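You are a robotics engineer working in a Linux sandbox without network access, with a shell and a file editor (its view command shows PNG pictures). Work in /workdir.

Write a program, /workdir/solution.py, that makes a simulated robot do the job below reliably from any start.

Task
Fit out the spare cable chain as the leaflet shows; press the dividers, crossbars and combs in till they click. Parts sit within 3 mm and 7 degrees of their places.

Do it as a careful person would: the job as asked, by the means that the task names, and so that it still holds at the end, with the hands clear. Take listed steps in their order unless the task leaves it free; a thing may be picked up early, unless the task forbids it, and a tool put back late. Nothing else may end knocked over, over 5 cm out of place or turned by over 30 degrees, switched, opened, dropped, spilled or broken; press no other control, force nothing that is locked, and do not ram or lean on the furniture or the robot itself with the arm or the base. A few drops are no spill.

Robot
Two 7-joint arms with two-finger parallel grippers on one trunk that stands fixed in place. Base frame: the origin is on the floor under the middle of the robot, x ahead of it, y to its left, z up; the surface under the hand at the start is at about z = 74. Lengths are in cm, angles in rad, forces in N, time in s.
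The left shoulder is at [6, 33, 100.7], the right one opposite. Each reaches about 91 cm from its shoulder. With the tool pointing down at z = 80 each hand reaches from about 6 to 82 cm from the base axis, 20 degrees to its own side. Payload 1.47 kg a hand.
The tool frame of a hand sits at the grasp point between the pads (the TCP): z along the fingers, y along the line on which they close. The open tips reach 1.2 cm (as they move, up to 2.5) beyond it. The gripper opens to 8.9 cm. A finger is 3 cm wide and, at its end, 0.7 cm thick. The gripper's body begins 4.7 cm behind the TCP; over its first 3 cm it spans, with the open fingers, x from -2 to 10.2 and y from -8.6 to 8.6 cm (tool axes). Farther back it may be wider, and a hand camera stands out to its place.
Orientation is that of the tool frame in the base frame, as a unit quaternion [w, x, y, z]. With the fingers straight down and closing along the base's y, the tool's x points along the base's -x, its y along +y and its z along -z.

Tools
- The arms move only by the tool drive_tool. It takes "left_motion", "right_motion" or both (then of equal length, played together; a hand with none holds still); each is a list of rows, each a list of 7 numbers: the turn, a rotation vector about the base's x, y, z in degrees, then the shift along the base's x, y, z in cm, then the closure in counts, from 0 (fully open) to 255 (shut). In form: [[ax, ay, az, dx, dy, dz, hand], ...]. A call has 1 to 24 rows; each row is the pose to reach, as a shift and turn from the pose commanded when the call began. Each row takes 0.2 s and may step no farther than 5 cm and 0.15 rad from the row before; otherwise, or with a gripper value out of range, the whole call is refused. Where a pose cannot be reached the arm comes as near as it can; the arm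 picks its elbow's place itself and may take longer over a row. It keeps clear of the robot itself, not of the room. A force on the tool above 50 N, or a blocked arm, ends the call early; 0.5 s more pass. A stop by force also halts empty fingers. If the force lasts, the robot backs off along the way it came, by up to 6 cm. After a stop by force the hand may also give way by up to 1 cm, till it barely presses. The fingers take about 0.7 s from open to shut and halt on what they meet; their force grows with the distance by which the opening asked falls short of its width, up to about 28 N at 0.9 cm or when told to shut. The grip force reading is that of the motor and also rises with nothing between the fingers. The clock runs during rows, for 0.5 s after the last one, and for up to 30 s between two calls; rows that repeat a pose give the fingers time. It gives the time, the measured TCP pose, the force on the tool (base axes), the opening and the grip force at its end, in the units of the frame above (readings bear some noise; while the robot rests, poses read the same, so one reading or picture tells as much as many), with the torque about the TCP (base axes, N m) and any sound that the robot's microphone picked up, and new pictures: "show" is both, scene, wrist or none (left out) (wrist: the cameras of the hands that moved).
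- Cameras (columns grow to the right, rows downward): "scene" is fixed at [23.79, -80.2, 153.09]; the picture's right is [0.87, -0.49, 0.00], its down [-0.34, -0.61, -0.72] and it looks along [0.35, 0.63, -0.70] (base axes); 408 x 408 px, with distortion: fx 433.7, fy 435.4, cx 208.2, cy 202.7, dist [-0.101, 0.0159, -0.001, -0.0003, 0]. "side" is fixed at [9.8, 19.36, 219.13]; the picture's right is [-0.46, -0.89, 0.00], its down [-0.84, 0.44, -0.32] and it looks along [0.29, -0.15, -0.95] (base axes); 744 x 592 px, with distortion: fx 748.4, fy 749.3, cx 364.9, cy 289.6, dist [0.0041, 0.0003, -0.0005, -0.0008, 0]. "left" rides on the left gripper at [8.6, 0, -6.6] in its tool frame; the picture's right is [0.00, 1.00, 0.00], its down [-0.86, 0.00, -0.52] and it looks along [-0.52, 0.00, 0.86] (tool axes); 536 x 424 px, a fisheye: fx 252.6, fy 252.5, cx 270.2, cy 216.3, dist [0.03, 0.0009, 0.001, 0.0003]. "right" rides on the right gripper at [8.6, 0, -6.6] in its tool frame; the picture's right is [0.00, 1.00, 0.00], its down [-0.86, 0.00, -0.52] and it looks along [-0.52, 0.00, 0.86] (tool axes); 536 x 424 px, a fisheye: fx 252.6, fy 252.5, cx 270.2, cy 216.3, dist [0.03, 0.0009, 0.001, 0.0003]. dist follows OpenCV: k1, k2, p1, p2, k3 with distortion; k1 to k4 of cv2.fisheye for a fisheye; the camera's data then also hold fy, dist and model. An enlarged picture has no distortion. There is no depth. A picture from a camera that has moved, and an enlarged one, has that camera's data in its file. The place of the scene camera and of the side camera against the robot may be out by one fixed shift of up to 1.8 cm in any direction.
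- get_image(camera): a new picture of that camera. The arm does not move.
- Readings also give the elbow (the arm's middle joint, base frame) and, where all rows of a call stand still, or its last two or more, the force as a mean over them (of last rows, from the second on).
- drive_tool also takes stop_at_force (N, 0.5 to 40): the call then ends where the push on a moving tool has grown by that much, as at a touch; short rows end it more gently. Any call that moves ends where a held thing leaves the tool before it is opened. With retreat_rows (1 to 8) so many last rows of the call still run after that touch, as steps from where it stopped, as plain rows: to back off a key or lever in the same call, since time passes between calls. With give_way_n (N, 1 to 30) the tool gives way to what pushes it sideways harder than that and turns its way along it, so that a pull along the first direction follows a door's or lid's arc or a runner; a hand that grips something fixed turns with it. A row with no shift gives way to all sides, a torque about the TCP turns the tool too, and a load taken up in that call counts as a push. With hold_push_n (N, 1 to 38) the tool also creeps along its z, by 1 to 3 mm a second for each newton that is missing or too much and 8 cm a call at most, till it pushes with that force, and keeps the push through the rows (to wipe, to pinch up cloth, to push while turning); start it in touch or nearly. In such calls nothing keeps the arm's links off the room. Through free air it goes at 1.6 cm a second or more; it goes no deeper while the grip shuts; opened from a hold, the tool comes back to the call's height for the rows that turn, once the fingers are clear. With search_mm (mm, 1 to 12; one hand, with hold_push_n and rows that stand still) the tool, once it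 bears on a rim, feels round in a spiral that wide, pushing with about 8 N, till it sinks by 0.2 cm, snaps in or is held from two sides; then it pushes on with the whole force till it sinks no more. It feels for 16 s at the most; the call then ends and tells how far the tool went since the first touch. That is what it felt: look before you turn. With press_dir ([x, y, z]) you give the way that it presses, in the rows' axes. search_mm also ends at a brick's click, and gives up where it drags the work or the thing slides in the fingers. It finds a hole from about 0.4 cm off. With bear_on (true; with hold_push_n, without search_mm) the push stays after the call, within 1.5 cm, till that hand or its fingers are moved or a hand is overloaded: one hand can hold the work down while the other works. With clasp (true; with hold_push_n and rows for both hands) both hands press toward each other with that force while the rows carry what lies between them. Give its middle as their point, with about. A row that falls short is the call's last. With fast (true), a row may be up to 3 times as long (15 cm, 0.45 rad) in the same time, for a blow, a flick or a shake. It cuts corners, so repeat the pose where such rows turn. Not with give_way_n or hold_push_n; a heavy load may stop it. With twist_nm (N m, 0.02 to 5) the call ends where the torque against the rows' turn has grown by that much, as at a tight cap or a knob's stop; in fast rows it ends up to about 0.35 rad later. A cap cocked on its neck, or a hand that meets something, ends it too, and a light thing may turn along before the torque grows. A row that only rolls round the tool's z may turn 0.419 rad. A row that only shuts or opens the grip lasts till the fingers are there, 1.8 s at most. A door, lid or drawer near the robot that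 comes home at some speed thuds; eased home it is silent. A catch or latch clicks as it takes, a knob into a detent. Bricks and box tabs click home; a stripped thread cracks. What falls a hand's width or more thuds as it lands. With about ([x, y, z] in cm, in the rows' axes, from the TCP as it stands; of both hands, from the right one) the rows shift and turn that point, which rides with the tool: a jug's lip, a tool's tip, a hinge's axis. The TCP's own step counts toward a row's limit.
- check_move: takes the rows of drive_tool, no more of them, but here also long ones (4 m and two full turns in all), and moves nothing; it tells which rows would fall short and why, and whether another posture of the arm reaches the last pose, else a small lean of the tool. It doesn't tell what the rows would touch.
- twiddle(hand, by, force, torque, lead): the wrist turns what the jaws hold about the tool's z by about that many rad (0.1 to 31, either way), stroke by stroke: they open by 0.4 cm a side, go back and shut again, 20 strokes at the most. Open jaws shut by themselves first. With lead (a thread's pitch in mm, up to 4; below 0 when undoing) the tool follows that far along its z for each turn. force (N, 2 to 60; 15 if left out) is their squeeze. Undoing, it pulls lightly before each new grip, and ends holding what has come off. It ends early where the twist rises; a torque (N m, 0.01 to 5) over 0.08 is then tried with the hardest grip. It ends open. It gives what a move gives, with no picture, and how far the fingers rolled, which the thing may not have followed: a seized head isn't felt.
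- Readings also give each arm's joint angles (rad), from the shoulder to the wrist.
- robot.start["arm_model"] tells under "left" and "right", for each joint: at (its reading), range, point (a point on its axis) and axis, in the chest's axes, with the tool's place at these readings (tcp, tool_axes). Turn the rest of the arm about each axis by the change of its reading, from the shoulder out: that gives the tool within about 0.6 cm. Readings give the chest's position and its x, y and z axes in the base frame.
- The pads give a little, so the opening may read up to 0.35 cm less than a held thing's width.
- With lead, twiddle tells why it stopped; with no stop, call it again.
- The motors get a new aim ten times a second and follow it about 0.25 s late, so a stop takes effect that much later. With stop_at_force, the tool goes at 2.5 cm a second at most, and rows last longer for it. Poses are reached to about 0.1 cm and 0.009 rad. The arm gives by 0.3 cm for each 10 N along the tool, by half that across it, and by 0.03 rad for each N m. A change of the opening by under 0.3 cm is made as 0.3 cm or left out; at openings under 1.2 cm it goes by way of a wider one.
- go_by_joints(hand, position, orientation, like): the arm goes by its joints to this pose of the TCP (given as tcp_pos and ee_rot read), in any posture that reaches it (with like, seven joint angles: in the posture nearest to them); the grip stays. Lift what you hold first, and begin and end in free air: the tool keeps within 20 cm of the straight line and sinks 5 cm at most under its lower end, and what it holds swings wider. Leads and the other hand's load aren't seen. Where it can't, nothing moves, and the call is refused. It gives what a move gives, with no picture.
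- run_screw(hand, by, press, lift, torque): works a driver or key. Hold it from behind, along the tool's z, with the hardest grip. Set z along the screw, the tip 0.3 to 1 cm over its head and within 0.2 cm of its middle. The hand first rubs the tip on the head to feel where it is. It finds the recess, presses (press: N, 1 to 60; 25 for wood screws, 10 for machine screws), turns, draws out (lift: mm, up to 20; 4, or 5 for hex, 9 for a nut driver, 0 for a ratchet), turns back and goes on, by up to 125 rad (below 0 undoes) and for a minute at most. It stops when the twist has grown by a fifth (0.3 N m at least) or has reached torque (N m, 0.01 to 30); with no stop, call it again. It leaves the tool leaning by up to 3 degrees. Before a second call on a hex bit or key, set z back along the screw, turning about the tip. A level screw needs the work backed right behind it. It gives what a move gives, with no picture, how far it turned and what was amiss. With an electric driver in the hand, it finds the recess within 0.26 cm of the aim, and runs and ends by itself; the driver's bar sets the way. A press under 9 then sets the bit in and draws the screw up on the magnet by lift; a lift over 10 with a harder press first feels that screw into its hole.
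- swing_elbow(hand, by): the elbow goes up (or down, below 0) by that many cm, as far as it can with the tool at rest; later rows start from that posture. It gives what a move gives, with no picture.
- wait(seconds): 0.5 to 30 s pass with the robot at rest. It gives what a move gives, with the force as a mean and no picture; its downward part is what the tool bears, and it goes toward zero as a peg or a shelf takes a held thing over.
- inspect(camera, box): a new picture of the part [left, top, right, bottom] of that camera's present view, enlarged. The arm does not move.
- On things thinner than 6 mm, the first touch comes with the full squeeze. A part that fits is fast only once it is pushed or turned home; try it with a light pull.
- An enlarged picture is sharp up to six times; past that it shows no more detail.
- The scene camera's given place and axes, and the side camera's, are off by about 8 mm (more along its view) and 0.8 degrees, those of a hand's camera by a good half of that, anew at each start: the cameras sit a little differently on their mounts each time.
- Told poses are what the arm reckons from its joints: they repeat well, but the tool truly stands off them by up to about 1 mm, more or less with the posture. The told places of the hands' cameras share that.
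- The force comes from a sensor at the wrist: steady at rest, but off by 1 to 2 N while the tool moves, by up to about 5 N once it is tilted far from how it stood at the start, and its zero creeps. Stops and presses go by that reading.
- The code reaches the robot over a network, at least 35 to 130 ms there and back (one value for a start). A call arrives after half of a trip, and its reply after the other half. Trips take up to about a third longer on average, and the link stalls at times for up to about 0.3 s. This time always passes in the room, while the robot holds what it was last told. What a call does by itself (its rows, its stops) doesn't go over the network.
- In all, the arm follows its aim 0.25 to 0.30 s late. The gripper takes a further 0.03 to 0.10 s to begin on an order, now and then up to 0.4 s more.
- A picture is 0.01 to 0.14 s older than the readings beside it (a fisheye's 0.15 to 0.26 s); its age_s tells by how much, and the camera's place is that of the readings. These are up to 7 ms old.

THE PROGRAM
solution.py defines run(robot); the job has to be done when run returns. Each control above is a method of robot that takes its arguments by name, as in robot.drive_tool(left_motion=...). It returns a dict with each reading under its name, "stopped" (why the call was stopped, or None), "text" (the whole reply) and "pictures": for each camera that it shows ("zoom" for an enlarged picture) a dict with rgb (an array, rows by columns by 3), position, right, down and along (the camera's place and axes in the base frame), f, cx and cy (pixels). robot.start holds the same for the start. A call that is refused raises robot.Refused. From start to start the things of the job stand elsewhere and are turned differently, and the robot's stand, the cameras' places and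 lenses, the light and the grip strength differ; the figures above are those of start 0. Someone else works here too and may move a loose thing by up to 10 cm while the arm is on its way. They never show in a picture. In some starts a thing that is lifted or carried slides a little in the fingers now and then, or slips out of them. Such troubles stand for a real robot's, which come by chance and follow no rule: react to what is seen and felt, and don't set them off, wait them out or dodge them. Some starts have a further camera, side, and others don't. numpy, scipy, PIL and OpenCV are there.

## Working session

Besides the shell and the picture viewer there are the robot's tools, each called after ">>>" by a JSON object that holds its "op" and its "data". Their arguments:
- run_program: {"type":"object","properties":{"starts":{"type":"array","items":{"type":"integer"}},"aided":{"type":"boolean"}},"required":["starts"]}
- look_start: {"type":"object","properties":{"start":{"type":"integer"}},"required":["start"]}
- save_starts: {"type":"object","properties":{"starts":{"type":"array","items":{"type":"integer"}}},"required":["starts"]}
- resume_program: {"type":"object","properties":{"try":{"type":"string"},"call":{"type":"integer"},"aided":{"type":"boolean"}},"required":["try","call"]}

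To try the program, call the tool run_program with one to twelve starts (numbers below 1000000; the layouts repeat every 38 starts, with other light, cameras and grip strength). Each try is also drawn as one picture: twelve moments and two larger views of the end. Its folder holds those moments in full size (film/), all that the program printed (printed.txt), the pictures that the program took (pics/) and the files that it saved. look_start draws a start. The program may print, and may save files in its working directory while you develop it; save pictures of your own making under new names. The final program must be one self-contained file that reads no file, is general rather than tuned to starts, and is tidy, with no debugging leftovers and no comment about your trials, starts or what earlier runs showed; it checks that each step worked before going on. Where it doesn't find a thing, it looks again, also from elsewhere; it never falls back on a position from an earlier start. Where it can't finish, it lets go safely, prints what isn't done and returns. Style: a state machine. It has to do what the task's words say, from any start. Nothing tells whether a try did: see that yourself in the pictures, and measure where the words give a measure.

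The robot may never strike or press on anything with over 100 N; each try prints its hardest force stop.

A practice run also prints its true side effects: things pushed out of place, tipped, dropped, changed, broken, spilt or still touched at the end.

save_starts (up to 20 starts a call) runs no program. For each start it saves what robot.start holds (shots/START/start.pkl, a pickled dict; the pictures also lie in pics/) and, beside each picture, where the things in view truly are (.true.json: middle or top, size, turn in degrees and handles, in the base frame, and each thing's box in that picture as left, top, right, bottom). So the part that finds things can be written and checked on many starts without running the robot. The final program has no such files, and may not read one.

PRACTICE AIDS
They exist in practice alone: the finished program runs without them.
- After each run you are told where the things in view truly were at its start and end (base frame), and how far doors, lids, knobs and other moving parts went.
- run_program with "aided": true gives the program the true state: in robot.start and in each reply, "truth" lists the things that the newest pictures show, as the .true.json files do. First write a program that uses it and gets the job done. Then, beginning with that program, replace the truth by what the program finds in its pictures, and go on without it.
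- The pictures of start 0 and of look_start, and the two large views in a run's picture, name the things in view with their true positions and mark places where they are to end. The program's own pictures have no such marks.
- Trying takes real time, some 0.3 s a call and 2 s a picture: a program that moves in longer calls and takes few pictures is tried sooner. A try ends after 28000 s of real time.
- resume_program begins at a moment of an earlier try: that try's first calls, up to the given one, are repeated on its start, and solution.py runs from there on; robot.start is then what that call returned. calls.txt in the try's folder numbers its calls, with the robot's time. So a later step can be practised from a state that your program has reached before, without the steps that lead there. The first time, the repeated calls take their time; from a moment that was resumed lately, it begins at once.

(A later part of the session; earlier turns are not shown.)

```bash
cd /workdir; ls; wc -l src/*; cat build.py; cat src/a_base.py src/b_shape.py src/c_models.py
```

```text
ba.py
build.py
chain13.pkl
chainfit.py
collect.py
dev.py
dv.py
fing.py
hooks.py
kin0.py
lib0.py
lib1.py
lib2.py
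mont.py
o1.txt
o2.txt
old
pics
pk.py
pv.pkl
runs
shots
solution.py
src
start0
t.py
t2.py
t3.py
t4.py
t5.py
v
worlds
x_survey.py
   97 src/a_base.py
  151 src/b_shape.py
  132 src/c_models.py
  339 src/d_view.py
  289 src/e_world.py
  212 src/f_arm.py
  397 src/g_plan.py
 1617 total
import glob,sys
src=''.join(open(f).read() for f in sorted(glob.glob('/workdir/src/*.py')))
if len(sys.argv)>1:
    src="import os\nos.environ['OMP_NUM_THREADS']=os.environ['OPENBLAS_NUM_THREADS']='1'\n"+src+''.join('\n\n'+open(f).read() for f in ['/workdir/hooks.py']+[a for a in sys.argv[1:] if a.endswith('.py')])
open('/workdir/solution.py','w').write(src)
compile(src,'solution.py','exec'); print(len(src.split('\n')),'lines')
"""Fit out the spare cable chain: four dividers, two shelves, five crossbars, two combs.

The hand cameras are calibrated on their own fingers and survey the table. Parts are located by
fitting their edges to the pictures, grasps are planned against a height map, and a part that
does not lie as it has to go in is passed from one hand to the other. A state machine (Job)
leads each part through look, pick, pass, set, press and check.
"""
import itertools
from functools import cached_property, lru_cache

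import cv2
import numpy as np
from scipy import ndimage
from scipy.spatial import ConvexHull
from scipy.spatial.transform import Rotation

# ---------------------------------------------------------------------------
# Poses are 4 x 4 matrices (or stacks of them) in the base frame; lengths are in cm.
# ---------------------------------------------------------------------------
HANDS = ("left", "right")
X, Y, Z = np.eye(3)
RANDOM = np.random.default_rng(0)


def unit(v):
    v = np.asarray(v, float)
    return v / np.maximum(np.linalg.norm(v, axis=-1, keepdims=True), 1e-12)


def pose(rot=np.eye(3), pos=np.zeros(3)):
    rot, pos = np.asarray(rot), np.asarray(pos)
    T = np.zeros(np.broadcast_shapes(rot.shape[:-2], pos.shape[:-1]) + (4, 4))
    T[..., :3, :3], T[..., :3, 3], T[..., 3, 3] = rot, pos, 1
    return T


def shift(*pos):
    return pose(pos=np.hstack(pos))


def twist(v):
    """The pose of a rotation vector v[:3] (rad) and a shift v[3:]."""
    v = np.array(v, float)
    return pose(Rotation.from_rotvec(v[..., :3]).as_matrix(), v[..., 3:])


def untwist(T):
    return np.concatenate([Rotation.from_matrix(T[..., :3, :3]).as_rotvec(), T[..., :3, 3]], -1)


def turn(axis, degrees):
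    return pose(Rotation.from_rotvec(np.radians(degrees)[..., None] * unit(axis)).as_matrix())


def inverse(T):
    R = np.swapaxes(T[..., :3, :3], -1, -2)
    return pose(R, -(R @ T[..., :3, 3:])[..., 0])


def apply(T, points):
    moved = np.asarray(points, float) @ np.swapaxes(T[..., :3, :3], -1, -2)
    return moved + (T[:3, 3] if T.ndim == 2 else T[:, None, :3, 3])


def frame(z, y, pos=np.zeros(3)):
    """The pose whose z axis is z and whose y axis is as near y as can be."""
    z = unit(z)
    x = unit(np.cross(y, z))
    return pose(np.stack(np.broadcast_arrays(x, np.cross(z, x), z), -1), pos)


def gap(A, B):
    """Distance (cm) and angle (degrees) between two poses."""
    v = untwist(inverse(A) @ B)
    return np.linalg.norm(v[..., 3:], axis=-1), np.degrees(np.linalg.norm(v[..., :3], axis=-1))


def blend(A, B, share):
    """The pose (or poses) that share of the way from A to B."""
    share = np.asarray(share, float)[..., None]
    v = Rotation.from_matrix(B[:3, :3] @ A[:3, :3].T).as_rotvec()
    return pose(Rotation.from_rotvec(v * share).as_matrix() @ A[:3, :3], A[:3, 3] + share * (B - A)[:3, 3])


def angle(a, b):
    return np.degrees(np.arccos(np.clip((unit(a) * unit(b)).sum(-1), -1, 1)))


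def scatter(T, spread, count):
    """T itself and random poses round it; spread holds six deviations in T's own frame."""
    steps = RANDOM.normal(size=(count, 6)) * spread
    steps[0] = 0
    return T @ twist(steps)


DOWN = turn(Y, 180)
HALF_TURN = turn(Z, 180)


# ---------------------------------------------------------------------------
# Shapes: unions of convex solids
# ---------------------------------------------------------------------------
def box(xs, ys, zs):
    """Corners of a box; a single number stands for a width about zero."""
    spans = [s if np.ndim(s) else (-s / 2, s / 2) for s in (xs, ys, zs)]
    return np.array(list(itertools.product(*spans)), float)


def prism(outline, axis, span):
    return np.array([np.insert(p, axis, s) for p in np.array(outline, float) for s in span])


def faces_of(corners):
    planes = ConvexHull(corners).equations
    return planes[np.unique(np.round(planes, 5) + 0.0, axis=0, return_index=True)[1]]


def sphere_points(count):
    k = np.arange(count) + 0.5
    z, turned = 1 - 2 * k / count, np.pi * (1 + 5 ** 0.5) * k
    return np.c_[np.sqrt(1 - z * z) * np.cos(turned), np.sqrt(1 - z * z) * np.sin(turned), z]


SIGHTS = sphere_points(200)


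class Shape:
    """A rigid body. spacing: the distance of the sample points on its edges; rounding: their radius;
    alike: the turns that leave it as it was."""

    def __init__(self, solids, spacing=0.15, rounding=0.0, faces=None, alike=(np.eye(4), HALF_TURN)):
        self.solids, self.spacing, self.rounding, self.alike = solids, spacing, rounding, np.array(alike)
        self.faces = faces or [faces_of(s) for s in solids]
        self.planes = np.vstack(self.faces)
        self.first = np.cumsum([0] + [len(f) for f in self.faces[:-1]])
        self.corners = np.vstack(solids)
        self.radius = np.linalg.norm(self.corners, axis=1).max()

    @staticmethod
    def joined(members, spacing=0.15):
        """One shape of several (shape, pose) pairs."""
        return Shape([apply(T, s) for shape, T in members for s in shape.solids], spacing,
                     faces=[f @ inverse(T) for shape, T in members for f in shape.faces])

    @cached_property
    def middle(self):
        """The centre of mass, roughly."""
        return np.average([s.mean(0) for s in self.solids], 0, [ConvexHull(s).volume for s in self.solids])

    def distance(self, points):
        """A lower bound of the signed distance to the body."""
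        d = self.planes[:, :3] @ np.asarray(points).T + self.planes[:, 3:]
        return np.maximum.reduceat(d, self.first).min(0)

    def hides(self, eye, points, slack=0.03):
        """Which points the body hides from the eye (all in the body's frame)."""
        line = points - eye
        length = np.linalg.norm(line, axis=1)
        start = (self.planes[:, :3] @ eye + self.planes[:, 3] + 0.005)[:, None].astype(np.float32)
        rate = (self.planes[:, :3] @ (line / length[:, None]).T).astype(np.float32)
        rate[np.abs(rate) < 1e-9] = 1e-9
        cross = -start / rate
        enter = np.maximum.reduceat(np.where(rate < 0, cross, 0), self.first)
        leave = np.minimum.reduceat(np.where(rate > 0, cross, np.inf), self.first)
        return ((enter < leave) & (enter < length - slack)).any(0)

    @cached_property
    def edges(self):
        """Rows of point, tangent and the two faces' normals along the body's outer edges."""
        rows = []
        for corners, faces in zip(self.solids, self.faces):
            on = np.abs(corners @ faces[:, :3].T + faces[:, 3]) < 1e-5
            for i, j in np.argwhere(np.triu(on.T.astype(int) @ on, 1) >= 2):
                ends = corners[on[:, i] & on[:, j]]
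                line = ends[-1] - ends[0]
                count = max(1, round(np.linalg.norm(line) / self.spacing))
                rows += [(ends[0] + line * (k + 0.5) / count, unit(line), faces[i, :3], faces[j, :3])
                         for k in range(count)]
        rows = np.array(rows)
        outer = [self.distance(rows[:, 0] + 0.004 * (u * rows[:, 2] + v * rows[:, 3])) > -1e-4
                 for u, v in ((1, 1), (1, -0.5), (-0.5, 1))]
        return rows[np.all(outer, axis=0)]

    @lru_cache(maxsize=64)
    def skin(self, spacing):
        """Points on the body's surface, no farther apart than about spacing."""
        points = [self.corners]
        for corners, faces in zip(self.solids, self.faces):
            for face in faces:
                rim = corners[np.abs(corners @ face[:3] + face[3]) < 1e-5]
                local = frame(face[:3], rim[1] - rim[0], rim[0])
                flat = apply(inverse(local), rim)
                axes = [np.linspace(a, b, int(np.ceil((b - a) / spacing - 1e-6)) + 1)
                        for a, b in zip(flat.min(0)[:2], flat.max(0)[:2])]
                grid = apply(local, np.stack(np.meshgrid(*axes, [0.0]), -1).reshape(-1, 3))
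                points.append(grid[(grid @ faces[:, :3].T + faces[:, 3]).max(1) < 1e-4])
        points = np.vstack(points)
        points = points[np.unique(np.round(points * 2 / spacing), axis=0, return_index=True)[1]]
        return points[self.distance(points) > -1e-3]

    def seen_edges(self, eye, choose=None):
        """Points, tangents and outward directions of the edges that the eye sees, and which of
        them are outlines. choose picks among the points before the hidden ones are sorted out."""
        point, tangent, side_a, side_b = self.edges.transpose(1, 0, 2)
        sight = unit(eye - point)
        a, b = (sight * side_a).sum(1) > 0, (sight * side_b).sum(1) > 0
        sharp = (side_a * side_b).sum(1) < 0.85
        seen = np.flatnonzero(((a != b) | (a & sharp)) & (np.abs((sight * tangent).sum(1)) < 0.96))
        if choose:
            seen = seen[choose(point[seen])]
        seen = seen[~self.hides(eye, point[seen])]
        outline = (a != b)[seen]
        middle = unit(side_a[seen] + side_b[seen])
        across = unit(np.cross(tangent[seen], sight[seen]))
        across *= np.sign((across * middle).sum(1, keepdims=True) + 1e-9)
        inset = self.rounding * sharp[seen, None] * (np.where(outline[:, None], across, middle) - 2 ** 0.5 * middle)
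        return point[seen] + inset, tangent[seen], across, outline

    @cached_property
    def aspects(self):
        """For each of the SIGHTS a few seen edge points with their tangents, and points on the seen faces."""
        skin = self.skin(self.radius / 12)
        edges, faces = [], []
        for sight in SIGHTS:
            points, tangents, _, outline = self.seen_edges((28 + self.radius) * sight, lambda p: evenly(len(p), 240))
            weight = np.cumsum(np.where(outline, 1, 0.4) * np.linalg.norm(np.cross(tangents, sight), axis=1))
            chosen = np.searchsorted(weight, (np.arange(56) + 0.5) / 56 * weight[-1])
            edges.append(np.stack([points[chosen], tangents[chosen]], 1))
            faces.append(skin[RANDOM.choice(len(skin), 24)] * 0.92)
        return np.array(edges, np.float32), np.array(faces, np.float32)


def evenly(count, limit):
    return np.linspace(0, count - 1, min(count, limit)).astype(int)


def paint(canvas, corners, slopes):
    """Raise the canvas, inside the hull of the corners (pixels), to the least of the affine slopes."""
    low = np.maximum(np.floor(corners.min(0)).astype(int), 0)
    high = np.minimum(np.ceil(corners.max(0)).astype(int) + 1, canvas.shape[::-1])
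    if (high <= low).any() or not len(slopes):
        return
    mask = np.zeros((high - low)[::-1], np.uint8)
    cv2.fillConvexPoly(mask, cv2.convexHull(np.round((corners - low) * 16).astype(np.int32)), 1, shift=4)
    u, v = (np.arange(a, b, dtype=np.float32) for a, b in zip(low, high))
    a, b, c = slopes.astype(np.float32).T[:, :, None, None]
    part = canvas[low[1]:high[1], low[0]:high[0]]
    np.maximum(part, (a * u + (b * v[:, None] + c)).min(0), out=part, where=mask > 0)


# ---------------------------------------------------------------------------
# The things of the job, and the gripper
# ---------------------------------------------------------------------------
PITCH = 6.2         # of the chain's links, which follow one another along its y axis
FLOOR = 1.2         # top of the links' floor bars over the table
COMB_Y = 18.75      # of the slots in the end brackets
DIVIDER_X = 1.8     # of the slots in the floor bars


def divider_solids():
    prongs = [prism([(s * 0.54, 0.4), (s * 1.3, 0.4), (s * 1.3, 2.2), (s * 0.76, 2.2), (s * 0.54, 1.8)],
                    1, (-0.2, 0.2)) for s in (-1, 1)]
    return [box(2.0, 0.88, (-2.2, -1.6)), box(2.6, 1.2, (-1.6, -1.3)), box(2.6, 0.4, (-1.3, 0.4)), *prongs]


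def comb_solids():
    solids = [box(0.88, 6.0, (-1.9, -1.3)), box(1.2, 8.8, (-1.3, -0.1))]
    for y in 1.3 * np.arange(-3, 4):
        solids += [box(1.2, (y - 0.3, y + 0.3), (-0.1, 1.5)), box(1.2, (y - 0.5, y + 0.5), (1.5, 1.9))]
    return solids


def crossbar_solids():
    return [box(2.2, 11.6, (0.0, 0.7))] + [box(1.8, (s * 4.4, s * 4.9), (-0.7, 0.0)) for s in (-1, 1)]


def shelf_solids():
    return [box(2.4, 3.0, 0.4)] + [box(1.0, (s * 1.5, s * 2.6), 0.4) for s in (-1, 1)]


def slab(xs, ys, zs, columns=(), rows=()):
    """A slab with a hole wherever one of the columns (from x, to x) crosses one of the rows."""
    x, y = [xs[0], *np.ravel(columns), xs[1]], [ys[0], *np.ravel(rows), ys[1]]
    return ([box(xs, y[k:k + 2], zs) for k in range(0, len(y), 2)]
            + [box(x[k:k + 2], row, zs) for row in rows for k in range(0, len(x), 2)])


def spans(middles, length):
    return [(m - length / 2, m + length / 2) for m in middles]


def chain_floor():
    solids = [box(14.8, 42, (0, 0.4))]
    for y in (-COMB_Y, *PITCH * np.arange(-2, 3), COMB_Y):
        slots = {PITCH: (spans((-DIVIDER_X, DIVIDER_X), 1.0), spans([y], 2.1)),
                 COMB_Y: (spans([0], 6.12), spans([y], 1.0))}.get(abs(y), ())
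        solids += slab((-5, 5), (y - 1.6, y + 1.6), (0.4, FLOOR), *slots)
    return solids


def chain_walls():
    solids = []
    for side in (-1, 1):
        x = (side * 5.0, side * 5.8)
        for y in PITCH * np.arange(-2, 3):
            solids.append(box(x, (y - 1.18, y + 1.18), (0.4, 5.1)))
        for y in PITCH * np.arange(-1.5, 2):
            solids.append(box(x, (y - 1.92, y + 1.92), (0.4, 5.8)))
        for s in (-1, 1):
            outline = [(13.58, 0.4), (20.35, 0.4), (20.35, 2.5), (17.45, 5.8), (13.58, 5.8)]
            solids.append(prism([(s * y, z) for y, z in outline], 0, x))
    return solids


def divider_holder_solids():
    ribs = [box((s * 2.8, s * 3.85), (3.5, 10.1), (0.87, 1.9)) for s in (-1, 1)]
    pockets = slab((-7.5, 7.5), (-10.5, 2.2), (0.87, 1.6), spans((-3.3, 3.3), 2.2), spans((-7.5, -1.0), 1.05))
    return [box(15, 21, (0, 0.87)), *pockets, *ribs]


def rounded(half, front, back, radius, both):
    """Outline (x, z) of a plate with round corners at its front, or at both ends."""
    t = np.linspace(0, np.pi / 2, 5)
    side = list(zip(half - radius * (1 - np.sin(t)), front - radius * (1 - np.cos(t))))
    side += [(x, front + back - z) for x, z in side[::-1]] if both else [(half, back)]
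    return side + [(-x, z) for x, z in side[::-1]]


DIVIDER = Shape(divider_solids(), 0.1, 0.05)
COMB = Shape(comb_solids(), 0.15, 0.05)
CROSSBAR = Shape(crossbar_solids(), 0.15, 0.06)
SHELF = Shape(shelf_solids(), 0.1, 0.04, alike=(np.eye(4), HALF_TURN, turn(X, 180), turn(Y, 180)))
CHAIN_FLOOR = Shape(chain_floor(), 0.2, 0.03)
CHAIN_WALLS = Shape(chain_walls())
DIVIDER_HOLDER = Shape(divider_holder_solids(), 0.3, 0.03)
COMB_HOLDER = Shape([box(27, 5, (0, 1.0)),
                     *slab((-13.5, 13.5), (-2.5, 2.5), (1.0, 1.7), spans((-7, 7), 6.2), spans([0], 1.05))], 0.3, 0.03)
FINGER_TIP = Shape([prism(rounded(1.47, -0.12, -3.86, 0.29, True), 1, (0, 0.2)),
                    prism(rounded(1.59, 0, -3.99, 0.38, False), 1, (0.2, 0.7))])
LEAFLET = Shape([box(19.3, 42, (0, 0.4)),
                 prism([(-9.65, 0.4), (9.25, 26.5), (9.65, 26.2), (-9.1, 0.4)], 1, (-21, 21))], 0.5)

OPEN = 8.89         # the gripper's widest opening
PER_COUNT = 0.035   # and how much it closes for each count
MOUNT = frame([-0.517, 0, 0.856], [-0.856, 0, -0.517], [8.6, 0, -6.6])      # of a hand's camera, as built
PALM = Shape([box(4.6, 10.4, (-8, -4.6)), prism([(-2.3, -5), (2.3, -5), (3.7, -15), (-3.7, -15)], 1, (-5.2, 5.2)),
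              box((-5.6, 0), 3.4, (-12, -8.3)),
              np.vstack([apply(MOUNT, box(3.2, 3.2, (-3.0, 0.1))), box((2, 4), 3.2, (-15, -11))]),
              prism(5 * np.c_[np.cos(np.arange(8) * np.pi / 4), np.sin(np.arange(8) * np.pi / 4)], 2, (-30, -15))])


def tip_of(opening):
    """How far the finger tips reach beyond the TCP."""
    return np.sqrt(30.25 - (opening / 2 - 0.9) ** 2) - 2.984


@lru_cache(maxsize=32)
def finger_tips(opening):
    side = shift(0, opening / 2, tip_of(opening))
    lean = turn(Y, -0.14)
    return Shape.joined([(FINGER_TIP, lean @ side), (FINGER_TIP, lean @ HALF_TURN @ side)], 0.08)


@lru_cache(maxsize=64)
def fingers(opening):
    """Both fingers with their links."""
    y, z = opening / 2, tip_of(opening)
    knee = np.array([5.35, -3.9]) + opening * np.array([0.365, -0.3])
    links = [(y + 0.5, z - 3.9), (y + 1.7, z - 3.9), knee + [0, 0.5], knee - [0, 0.9], (5.2, -10), (1.4, -7.5)]
    side = [box(3.18, (y, y + 0.7), (z - 4, z - 0.38)),
            prism(rounded(1.59, z, z - 0.5, 0.38, False), 1, (y, y + 0.7)),
            box(1.58, (y + 0.7, y + 1.39), (z - 4, z - 1.14)),
            box(2.9, (y + 0.5, y + 1.7), (z - 5.1, z - 3.9)),
            prism([(y + 0.5, z - 4.5), (y + 1.7, z - 4.5), (2.6, -7.5), (1.4, -7.5)], 0, (-1.8, 1.8)),
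            prism(links, 0, (-0.8, 0.8))]
    return Shape(side + [apply(HALF_TURN, solid) for solid in side])


def gripper(T, opening):
    return [(fingers(round(opening, 1)), T), (PALM, T)]
```

```bash
cd /workdir; cat src/d_view.py
```

```text
# ---------------------------------------------------------------------------
# Pictures, and finding a shape's pose in them
# ---------------------------------------------------------------------------
EDGE_BINS = 12
COLOURS = {     # tests on log(red / green), log(blue / green) and green, each against the table's
    "blue": lambda r, b, g: (b > 0.4) & (b > -0.75 * r),
    "orange": lambda r, b, g: r > 0.43,
    "yellow": lambda r, b, g: (b < -0.7) & (r < 0.35),
    "wood": lambda r, b, g: (r > 0.13) & (r < 0.36) & (b < -0.19) & (b > -0.55),
    "grey": lambda r, b, g: (b - r > 0.05) & (b - r < 0.22) & (g > 0.36) & (g < 0.92),
    "black": lambda r, b, g: (g < 0.36) & (np.abs(b - r) < 0.3),
}


def sample(image, pixels):
    pixels = pixels.astype(np.float32)
    return cv2.remap(image, pixels[..., 0], pixels[..., 1], cv2.INTER_LINEAR, borderMode=cv2.BORDER_REPLICATE)


def table_colour(pictures):
    pixels = np.vstack([rgb[::8, ::8].reshape(-1, 3) for rgb in pictures]).astype(float)
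    bright = pixels[pixels[:, 1] >= np.median(pixels[:, 1])]
    clear = bright[bright.max(1) <= max(250, np.percentile(bright.max(1), 10))]
    return np.median(clear / clear[:, 1:2], axis=0) * np.median(bright[:, 1])


class View:
    """An enlarged (hence undistorted) picture, the pose T of its camera, the known bodies, as
    (shape, pose) pairs, that hide parts of it, and the colour that the table has in it."""

    def __init__(self, rgb, f, centre, T, blockers=(), white=None):
        self.rgb, self.f, self.centre, self.T = rgb, f, np.array(centre, float), T
        self.blockers, self.white = list(blockers), white
        self.size = np.array(rgb.shape[1::-1])

    @property
    def eye(self):
        return self.T[:3, 3]

    def local(self, points):
        return (points - self.eye) @ self.T[:3, :3]

    def project(self, points):
        p = self.local(points)
        return self.f * p[..., :2] / np.maximum(p[..., 2:], 1e-3) + self.centre

    def scale(self, point):
        """Pixels per cm at that point."""
        return self.f / max(self.local(point)[2], 1.0)

    def on_plane(self, pixels, height):
        xy = (np.asarray(pixels, float) - self.centre) / self.f
        rays = np.concatenate([xy, np.ones_like(xy[..., :1])], -1) @ self.T[:3, :3].T
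        return self.eye + rays * (height - self.eye[2]) / np.minimum(rays[..., 2:], -1e-3)

    def holds(self, pixels, border=3):
        return ((pixels > border) & (pixels < self.size - 1 - border)).all(-1)

    def cut(self, point, radius, scale, blockers=()):
        """The part of the view round a point, at no more than scale pixels per cm, with further blockers."""
        middle, half = self.project(point), radius * self.scale(point)
        low, high = (np.clip(middle + s * half, 0, self.size).astype(int) for s in (-1, 1))
        ratio = min(1.0, scale / self.scale(point))
        if (high - low).min() * ratio < 12:
            return None
        return self.window(low, high, ratio, blockers)

    def window(self, low, high, ratio, blockers=()):
        rgb = self.rgb[low[1]:high[1], low[0]:high[0]]
        if ratio < 1:
            rgb = cv2.resize(rgb, None, fx=ratio, fy=ratio, interpolation=cv2.INTER_AREA)
        return View(rgb, self.f * ratio, (self.centre - low + 0.5) * ratio - 0.5, self.T,
                    [*self.blockers, *blockers], self.white)

    def reduced(self, ratio, blockers=()):
        return self.window(np.zeros(2, int), self.size, ratio, blockers)

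    @cached_property
    def hues(self):
        rgb = cv2.GaussianBlur(self.rgb.astype(np.float32), (0, 0), 1.0) / self.white.astype(np.float32)
        red, green, blue = np.moveaxis(np.log(rgb + 0.02), 2, 0)
        return red - green, blue - green, rgb[..., 1]

    def tint(self, colour):
        """Where the picture has that colour."""
        return COLOURS[colour](*self.hues).astype(np.float32)

    @cached_property
    def tone(self):
        return np.sqrt(self.rgb.astype(np.float32) + 4)

    @cached_property
    def nearness(self):
        """For each pixel one over the depth of the nearest blocker."""
        canvas = np.zeros(self.size[::-1], np.float32)
        for shape, T in self.blockers:
            T = inverse(self.T) @ T
            for corners, faces in zip(shape.solids, shape.faces):
                p = corners @ T[:3, :3].T + T[:3, 3]
                if p[:, 2].min() < 0.5:
                    continue
                pixels = self.f * p[:, :2] / p[:, 2:] + self.centre
                if (pixels.max(0) < 0).any() or (pixels.min(0) > self.size).any():
                    continue
                normals = faces[:, :3] @ T[:3, :3].T
                offsets = faces[:, 3] - normals @ T[:3, 3]
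                n = -normals[offsets > 1e-3] / offsets[offsets > 1e-3, None]
                paint(canvas, pixels, np.c_[n[:, :2] / self.f, n[:, 2] - n[:, :2] @ self.centre / self.f])
        return canvas

    def shows(self, points, slack=0.2):
        """Which points lie in the picture with no blocker in front of them."""
        pixels = self.project(points)
        u, v = np.moveaxis(np.clip(pixels + 0.5, 0, self.size - 1).astype(int), -1, 0)
        return self.holds(pixels) & (self.nearness[v, u] * (self.local(points)[..., 2] - slack) < 1)

    @cached_property
    def edge_maps(self):
        """For each direction of the normal, the distance (pixels) to the nearest such edge."""
        smooth = cv2.GaussianBlur(self.tone, (0, 0), 0.8)
        gx, gy = (cv2.Sobel(smooth, cv2.CV_32F, *order, scale=1 / 8) for order in ((1, 0), (0, 1)))
        xx, yy, xy = (gx * gx).sum(2), (gy * gy).sum(2), (gx * gy).sum(2)
        size, normal = np.sqrt(xx + yy), np.arctan2(2 * xy, xx - yy) / 2
        limit = 1000 * max(0.12, 3 * np.percentile(size, 30))
        dx, dy = ((1000 * size * f(normal)).astype(np.int16) for f in (np.cos, np.sin))
        edge = cv2.Canny(dx, dy, 0.7 * limit, 1.3 * limit, L2gradient=True) > 0
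        maps = []
        for k in range(EDGE_BINS):
            like = np.cos(2 * (normal - np.pi * k / EDGE_BINS)) > np.cos(2 * np.radians(20))
            maps.append(cv2.distanceTransform((~(edge & like)).astype(np.uint8), cv2.DIST_L2, 3))
        return np.minimum(maps, 200)


def edge_jacobian(f, R, points, local, normals):
    """How edge points (body frame; local: camera frame) move along their image normals as the
    body, turned by R against the camera, twists in its own frame."""
    depth = local[..., 2:]
    g = np.concatenate([normals, -(normals * local[..., :2]).sum(-1, keepdims=True) / depth], -1)
    g = (g * (f / depth)) @ R
    return np.concatenate([np.cross(points, g), g], -1)


def match(shape, poses, views, tolerance, tints, spread=None):
    """The merit of each of many poses: how well the shape's edges meet the pictures' edges, to
    within tolerance (cm), and how well it covers its colour. With spread, also the poses after
    one step toward these edges."""
    edges, faces = shape.aspects
    merit, H, g = 0, 0, 0
    for view, tint in zip(views, tints):
        T = (inverse(view.T) @ poses).astype(np.float32)
        R, Rt, t = T[:, :3, :3], T[:, :3, :3].transpose(0, 2, 1), T[:, None, :3, 3]
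        aspect = (-(t @ R)[:, 0] @ SIGHTS.T.astype(np.float32)).argmax(1)
        width, height = map(int, view.size)

        def cells(u, v):
            return np.clip(v, 0, height - 1).astype(np.int32) * width + np.clip(u, 0, width - 1).astype(np.int32)

        def place(points):
            local = points @ Rt + t
            u, v = (float(view.f) * local[..., k] / local[..., 2] + float(view.centre[k] + 0.5) for k in (0, 1))
            shown = (u > 1) & (v > 1) & (u < width - 1) & (v < height - 1)
            return local, u, v, shown & (view.nearness.take(cells(u, v)) * (local[..., 2] - 0.3) < 1)

        points = edges[aspect, :, 0]
        local, u, v, shown = place(points)
        along = edges[aspect, :, 1] @ Rt
        line = along[..., :2] * local[..., 2:] - local[..., :2] * along[..., 2:]
        normal = np.arctan2(-line[..., 0], line[..., 1])
        layer = np.round(normal * (EDGE_BINS / np.pi)).astype(np.int32) % EDGE_BINS * (width * height)
        miss = view.edge_maps.take(layer + cells(u, v))
        reach = np.maximum(tolerance * float(view.f) / t[..., 2], 1.2)
        hit = 1 / (1 + (miss / reach) ** 2)
        merit = merit + np.where(shown, hit, 0.45).mean(1)
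        if tint is not None:
            _, fu, fv, open_to_view = place(faces[aspect])
            merit = merit + 0.5 * (np.where(open_to_view, tint.take(cells(fu, fv)), 0.6).mean(1) - 1)
        if spread is not None:
            nu, nv = np.cos(normal), np.sin(normal)
            ahead, behind = (view.edge_maps.take(layer + cells(u + s * nu, v + s * nv)) for s in (1, -1))
            J = edge_jacobian(float(view.f), R, points, local, np.stack([nu, nv], -1))
            weighted = (J * (shown * hit ** 2 / reach ** 2)[..., None]).transpose(0, 2, 1)
            H, g = H + weighted @ J, g + weighted @ (miss * np.clip((behind - ahead) / 2, -1, 1))[..., None]
    if spread is None:
        return merit / len(views)
    step = np.linalg.solve(H + np.diag(0.5 / np.square(spread)), g)[..., 0]
    return merit / len(views), poses @ twist(1.3 * step)


def search(shape, guesses, views, spread, tints=None, keep=150, best=4, coarse=1.0):
    """The few unlike poses that match the views best, starting from many guesses; coarse scales
    the tolerances."""
    tints = tints or [None] * len(views)
    if len(guesses) > keep:
        merit = np.concatenate([match(shape, guesses[k:k + 1000], views, 0.25 * coarse, tints)
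                                for k in range(0, len(guesses), 1000)])
        guesses = guesses[np.argsort(-merit)[:keep]]
    for k, tolerance in enumerate((0.3, 0.3, 0.25, 0.2, 0.15, 0.15, 0.1, 0.1, 0.07, 0.07)):
        merit, guesses = match(shape, guesses, views, tolerance * coarse, tints, spread)
        if k in (4, 7):
            guesses = guesses[np.argsort(-merit)[:max(12, len(guesses) // 2)]]
    found = []
    for T in guesses[np.argsort(-match(shape, guesses, views, 0.06 * coarse, tints))]:
        if len(found) < best and all(apart(shape, T, other) > 0.2 * coarse for other in found):
            found.append(T)
    return found


def apart(shape, A, B):
    """How far the corners of a part lie apart in two poses, or in poses that look alike."""
    return np.linalg.norm(apply(A, shape.corners) - apply(B @ shape.alike, shape.corners), axis=2).max(1).min()


def colour_merit(shape, T, view, tint):
    """The share of the shape's outline that is filled with its colour, less the share of its rim that is."""
    inside = np.zeros(view.size[::-1], np.uint8)
    for corners in shape.solids:
        pixels = np.clip(view.project(apply(T, corners)), -1e4, 1e4)
        cv2.fillConvexPoly(inside, cv2.convexHull(np.round(pixels * 16).astype(np.int32)), 1, shift=4)
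    free = view.nearness * (view.local(T[:3, 3])[2] - 0.6) < 1
    core = cv2.erode(inside, np.ones((3, 3), np.uint8)) > 0
    rim = cv2.dilate(inside, np.ones((9, 9), np.uint8)) > cv2.dilate(inside, np.ones((3, 3), np.uint8))
    filled, spilt = (tint[part & free].sum() / max((part & free).sum(), 20) for part in (core, rim))
    return filled - spilt


def belief(T, spread, axes=np.eye(4)):
    """A prior on a pose: T, with six deviations that are given along some other frame's axes."""
    turned = np.kron(np.eye(2), axes[:3, :3].T @ T[:3, :3])
    return T, turned.T @ np.diag(1 / np.square(spread)) @ turned


def find_edges(view, pixels, normals, reach):
    """For each pixel the offset, along its normal, of the likeliest edge, and its strength."""
    step = max(0.5, reach / 12)
    along = np.arange(-np.ceil((reach + 3) / step), np.ceil((reach + 3) / step) + 1) * step
    tangents = normals[:, ::-1] * [1, -1]
    line = pixels[:, None] + normals[:, None] * along[:, None]
    profile = sum(sample(view.tone, line + tangents[:, None] * s) for s in (-1.6, 0, 1.6)) / 3
    sigma = max(0.9, 0.8 * step)
    slope = np.linalg.norm(ndimage.gaussian_filter1d(profile, sigma / step, axis=1, order=1), axis=2)
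    slope *= sigma / step
    left, mid, right = slope[:, :-2], slope[:, 1:-1], slope[:, 2:]
    near = np.exp(-0.5 * (along[1:-1] / (0.6 * reach)) ** 2) * (np.abs(along[1:-1]) <= reach)
    merit = (mid > left) * (mid >= right) * near * mid / (mid + 0.4)
    k, rows = merit.argmax(1), np.arange(len(pixels))
    left, mid, right = left[rows, k], mid[rows, k], right[rows, k]
    offset = along[k + 1] + step * 0.5 * (left - right) / np.minimum(left - 2 * mid + right, -1e-6)
    found = merit[rows, k] > 0
    return np.where(found, offset, 0), np.where(found, mid, 0)


def edge_samples(shape, T, view, limit=400):
    """Edge points (body frame) that the view should show, their image normals, and which are outlines."""
    def choose(points):
        shown = np.flatnonzero(view.shows(apply(T, points)))
        return shown[evenly(len(shown), limit)]

    points, tangents, _, outline = shape.seen_edges(apply(inverse(T), view.eye), choose)
    line = view.project(apply(T, points + 0.01 * tangents)) - view.project(apply(T, points))
    return points, unit(line)[:, ::-1] * [1, -1], outline


class Fit:
    """A body's pose T, the share of its edges that the pictures confirm, and the number of edge points seen."""

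    def __init__(self, T, score, count, information):
        self.T, self.score, self.count, self.information = T, score, count, information


def fit_edges(shapes, T, views, reaches, prior, play=0.0):
    """Refine a pose on the views. shapes: the body, or one for each view; reaches: search widths
    (cm) of the rounds; prior: a belief; play: how far (cm) each view may sit off its place."""
    shapes = shapes if isinstance(shapes, list) else [shapes] * len(views)
    centre, firmness = prior
    n = 6 + 2 * len(views)
    slide = np.zeros((len(views), 2))
    for k, reach in enumerate(reaches):
        if k < 2:
            samples = [edge_samples(shape, T, view) for shape, view in zip(shapes, views)]
        seen = []
        for view, (points, normals, outline), moved in zip(views, samples, slide):
            if len(points) < 8:
                seen.append(None)
                continue
            scale = view.scale(apply(T, points).mean(0))
            pixels = view.project(apply(T, points)) + moved
            width = max(2.0, reach * scale)
            offset, strength = find_edges(view, pixels, normals, width)
            seen.append((pixels + normals * offset[:, None], strength, scale, width))
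        for _ in range(3):
            H, g = np.zeros((n, n)), np.zeros(n)
            good = total = 0
            for j, (view, (points, normals, outline), data) in enumerate(zip(views, samples, seen)):
                own = slice(6 + 2 * j, 8 + 2 * j)
                stiffness = 1 / (play * data[2] + 1e-3) ** 2 if data else 1.0
                H[own, own] += stiffness * np.eye(2)
                g[own] -= stiffness * slide[j]
                if not data:
                    continue
                target, strength, scale, width = data
                world, worth = apply(T, points), np.where(outline, 1, 0.4)
                miss = ((target - view.project(world) - slide[j]) * normals).sum(1)
                J = np.zeros((len(miss), n))
                J[:, :6] = edge_jacobian(view.f, view.T[:3, :3].T @ T[:3, :3], points, view.local(world), normals)
                J[:, own] = normals
                sigma = 0.3 * width
                w = worth * (strength / (strength + 0.25) / (1 + (miss / sigma) ** 2) / (2 * sigma)) ** 2
                w *= min(1.0, 60 / worth.sum())
                H += J.T @ (J * w[:, None])
                g += J.T @ (w * miss)
                hit = np.exp(-0.5 * (miss / max(0.8, 0.03 * scale)) ** 2) * np.minimum(strength / 0.15, 1)
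                good, total = good + hit @ worth, total + worth.sum()
            information = H[:6, :6] - H[:6, 6:] @ np.linalg.solve(H[6:, 6:], H[6:, :6])
            H[:6, :6] += firmness
            g[:6] -= firmness @ untwist(inverse(centre) @ T)
            step = np.linalg.solve(H, g)
            T = T @ twist(step[:6])
            slide += step[6:].reshape(-1, 2)
    return Fit(T, good / max(total, 30), total, information)


def calibrate(views, openings):
    """The true mount of a hand's camera, from views of its fingers at several openings, or None."""
    shapes = [finger_tips(opening) for opening in openings]
    grid = np.stack(np.meshgrid(*[np.arange(-1.5, 1.51, 0.12)] * 3), -1).reshape(-1, 3)
    contrast = np.zeros(len(grid))
    for view, shape in zip(views, shapes):
        points, _, across, outline = shape.seen_edges(view.eye)
        rim = np.flatnonzero(outline & (points[:, 2] > -1))
        grey = view.rgb.mean(2)
        dark = cv2.GaussianBlur((grey < 0.45 * np.percentile(grey, 85)).astype(np.float32), (0, 0), 4)
        for k in rim[evenly(len(rim), 40)]:
            inside, outside = (sample(dark, view.project(points[k] + s * across[k] + grid[None])) for s in (-0.1, 0.1))
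            contrast += (inside - outside)[0]
    fit = fit_edges(shapes, shift(grid[contrast.argmax()]), views, (0.15, 0.1, 0.06, 0.04, 0.03, 0.02, 0.02),
                    belief(np.eye(4), [0.03] * 3 + [2.0] * 3))
    return inverse(fit.T) @ MOUNT if fit.score > 0.4 else None
```

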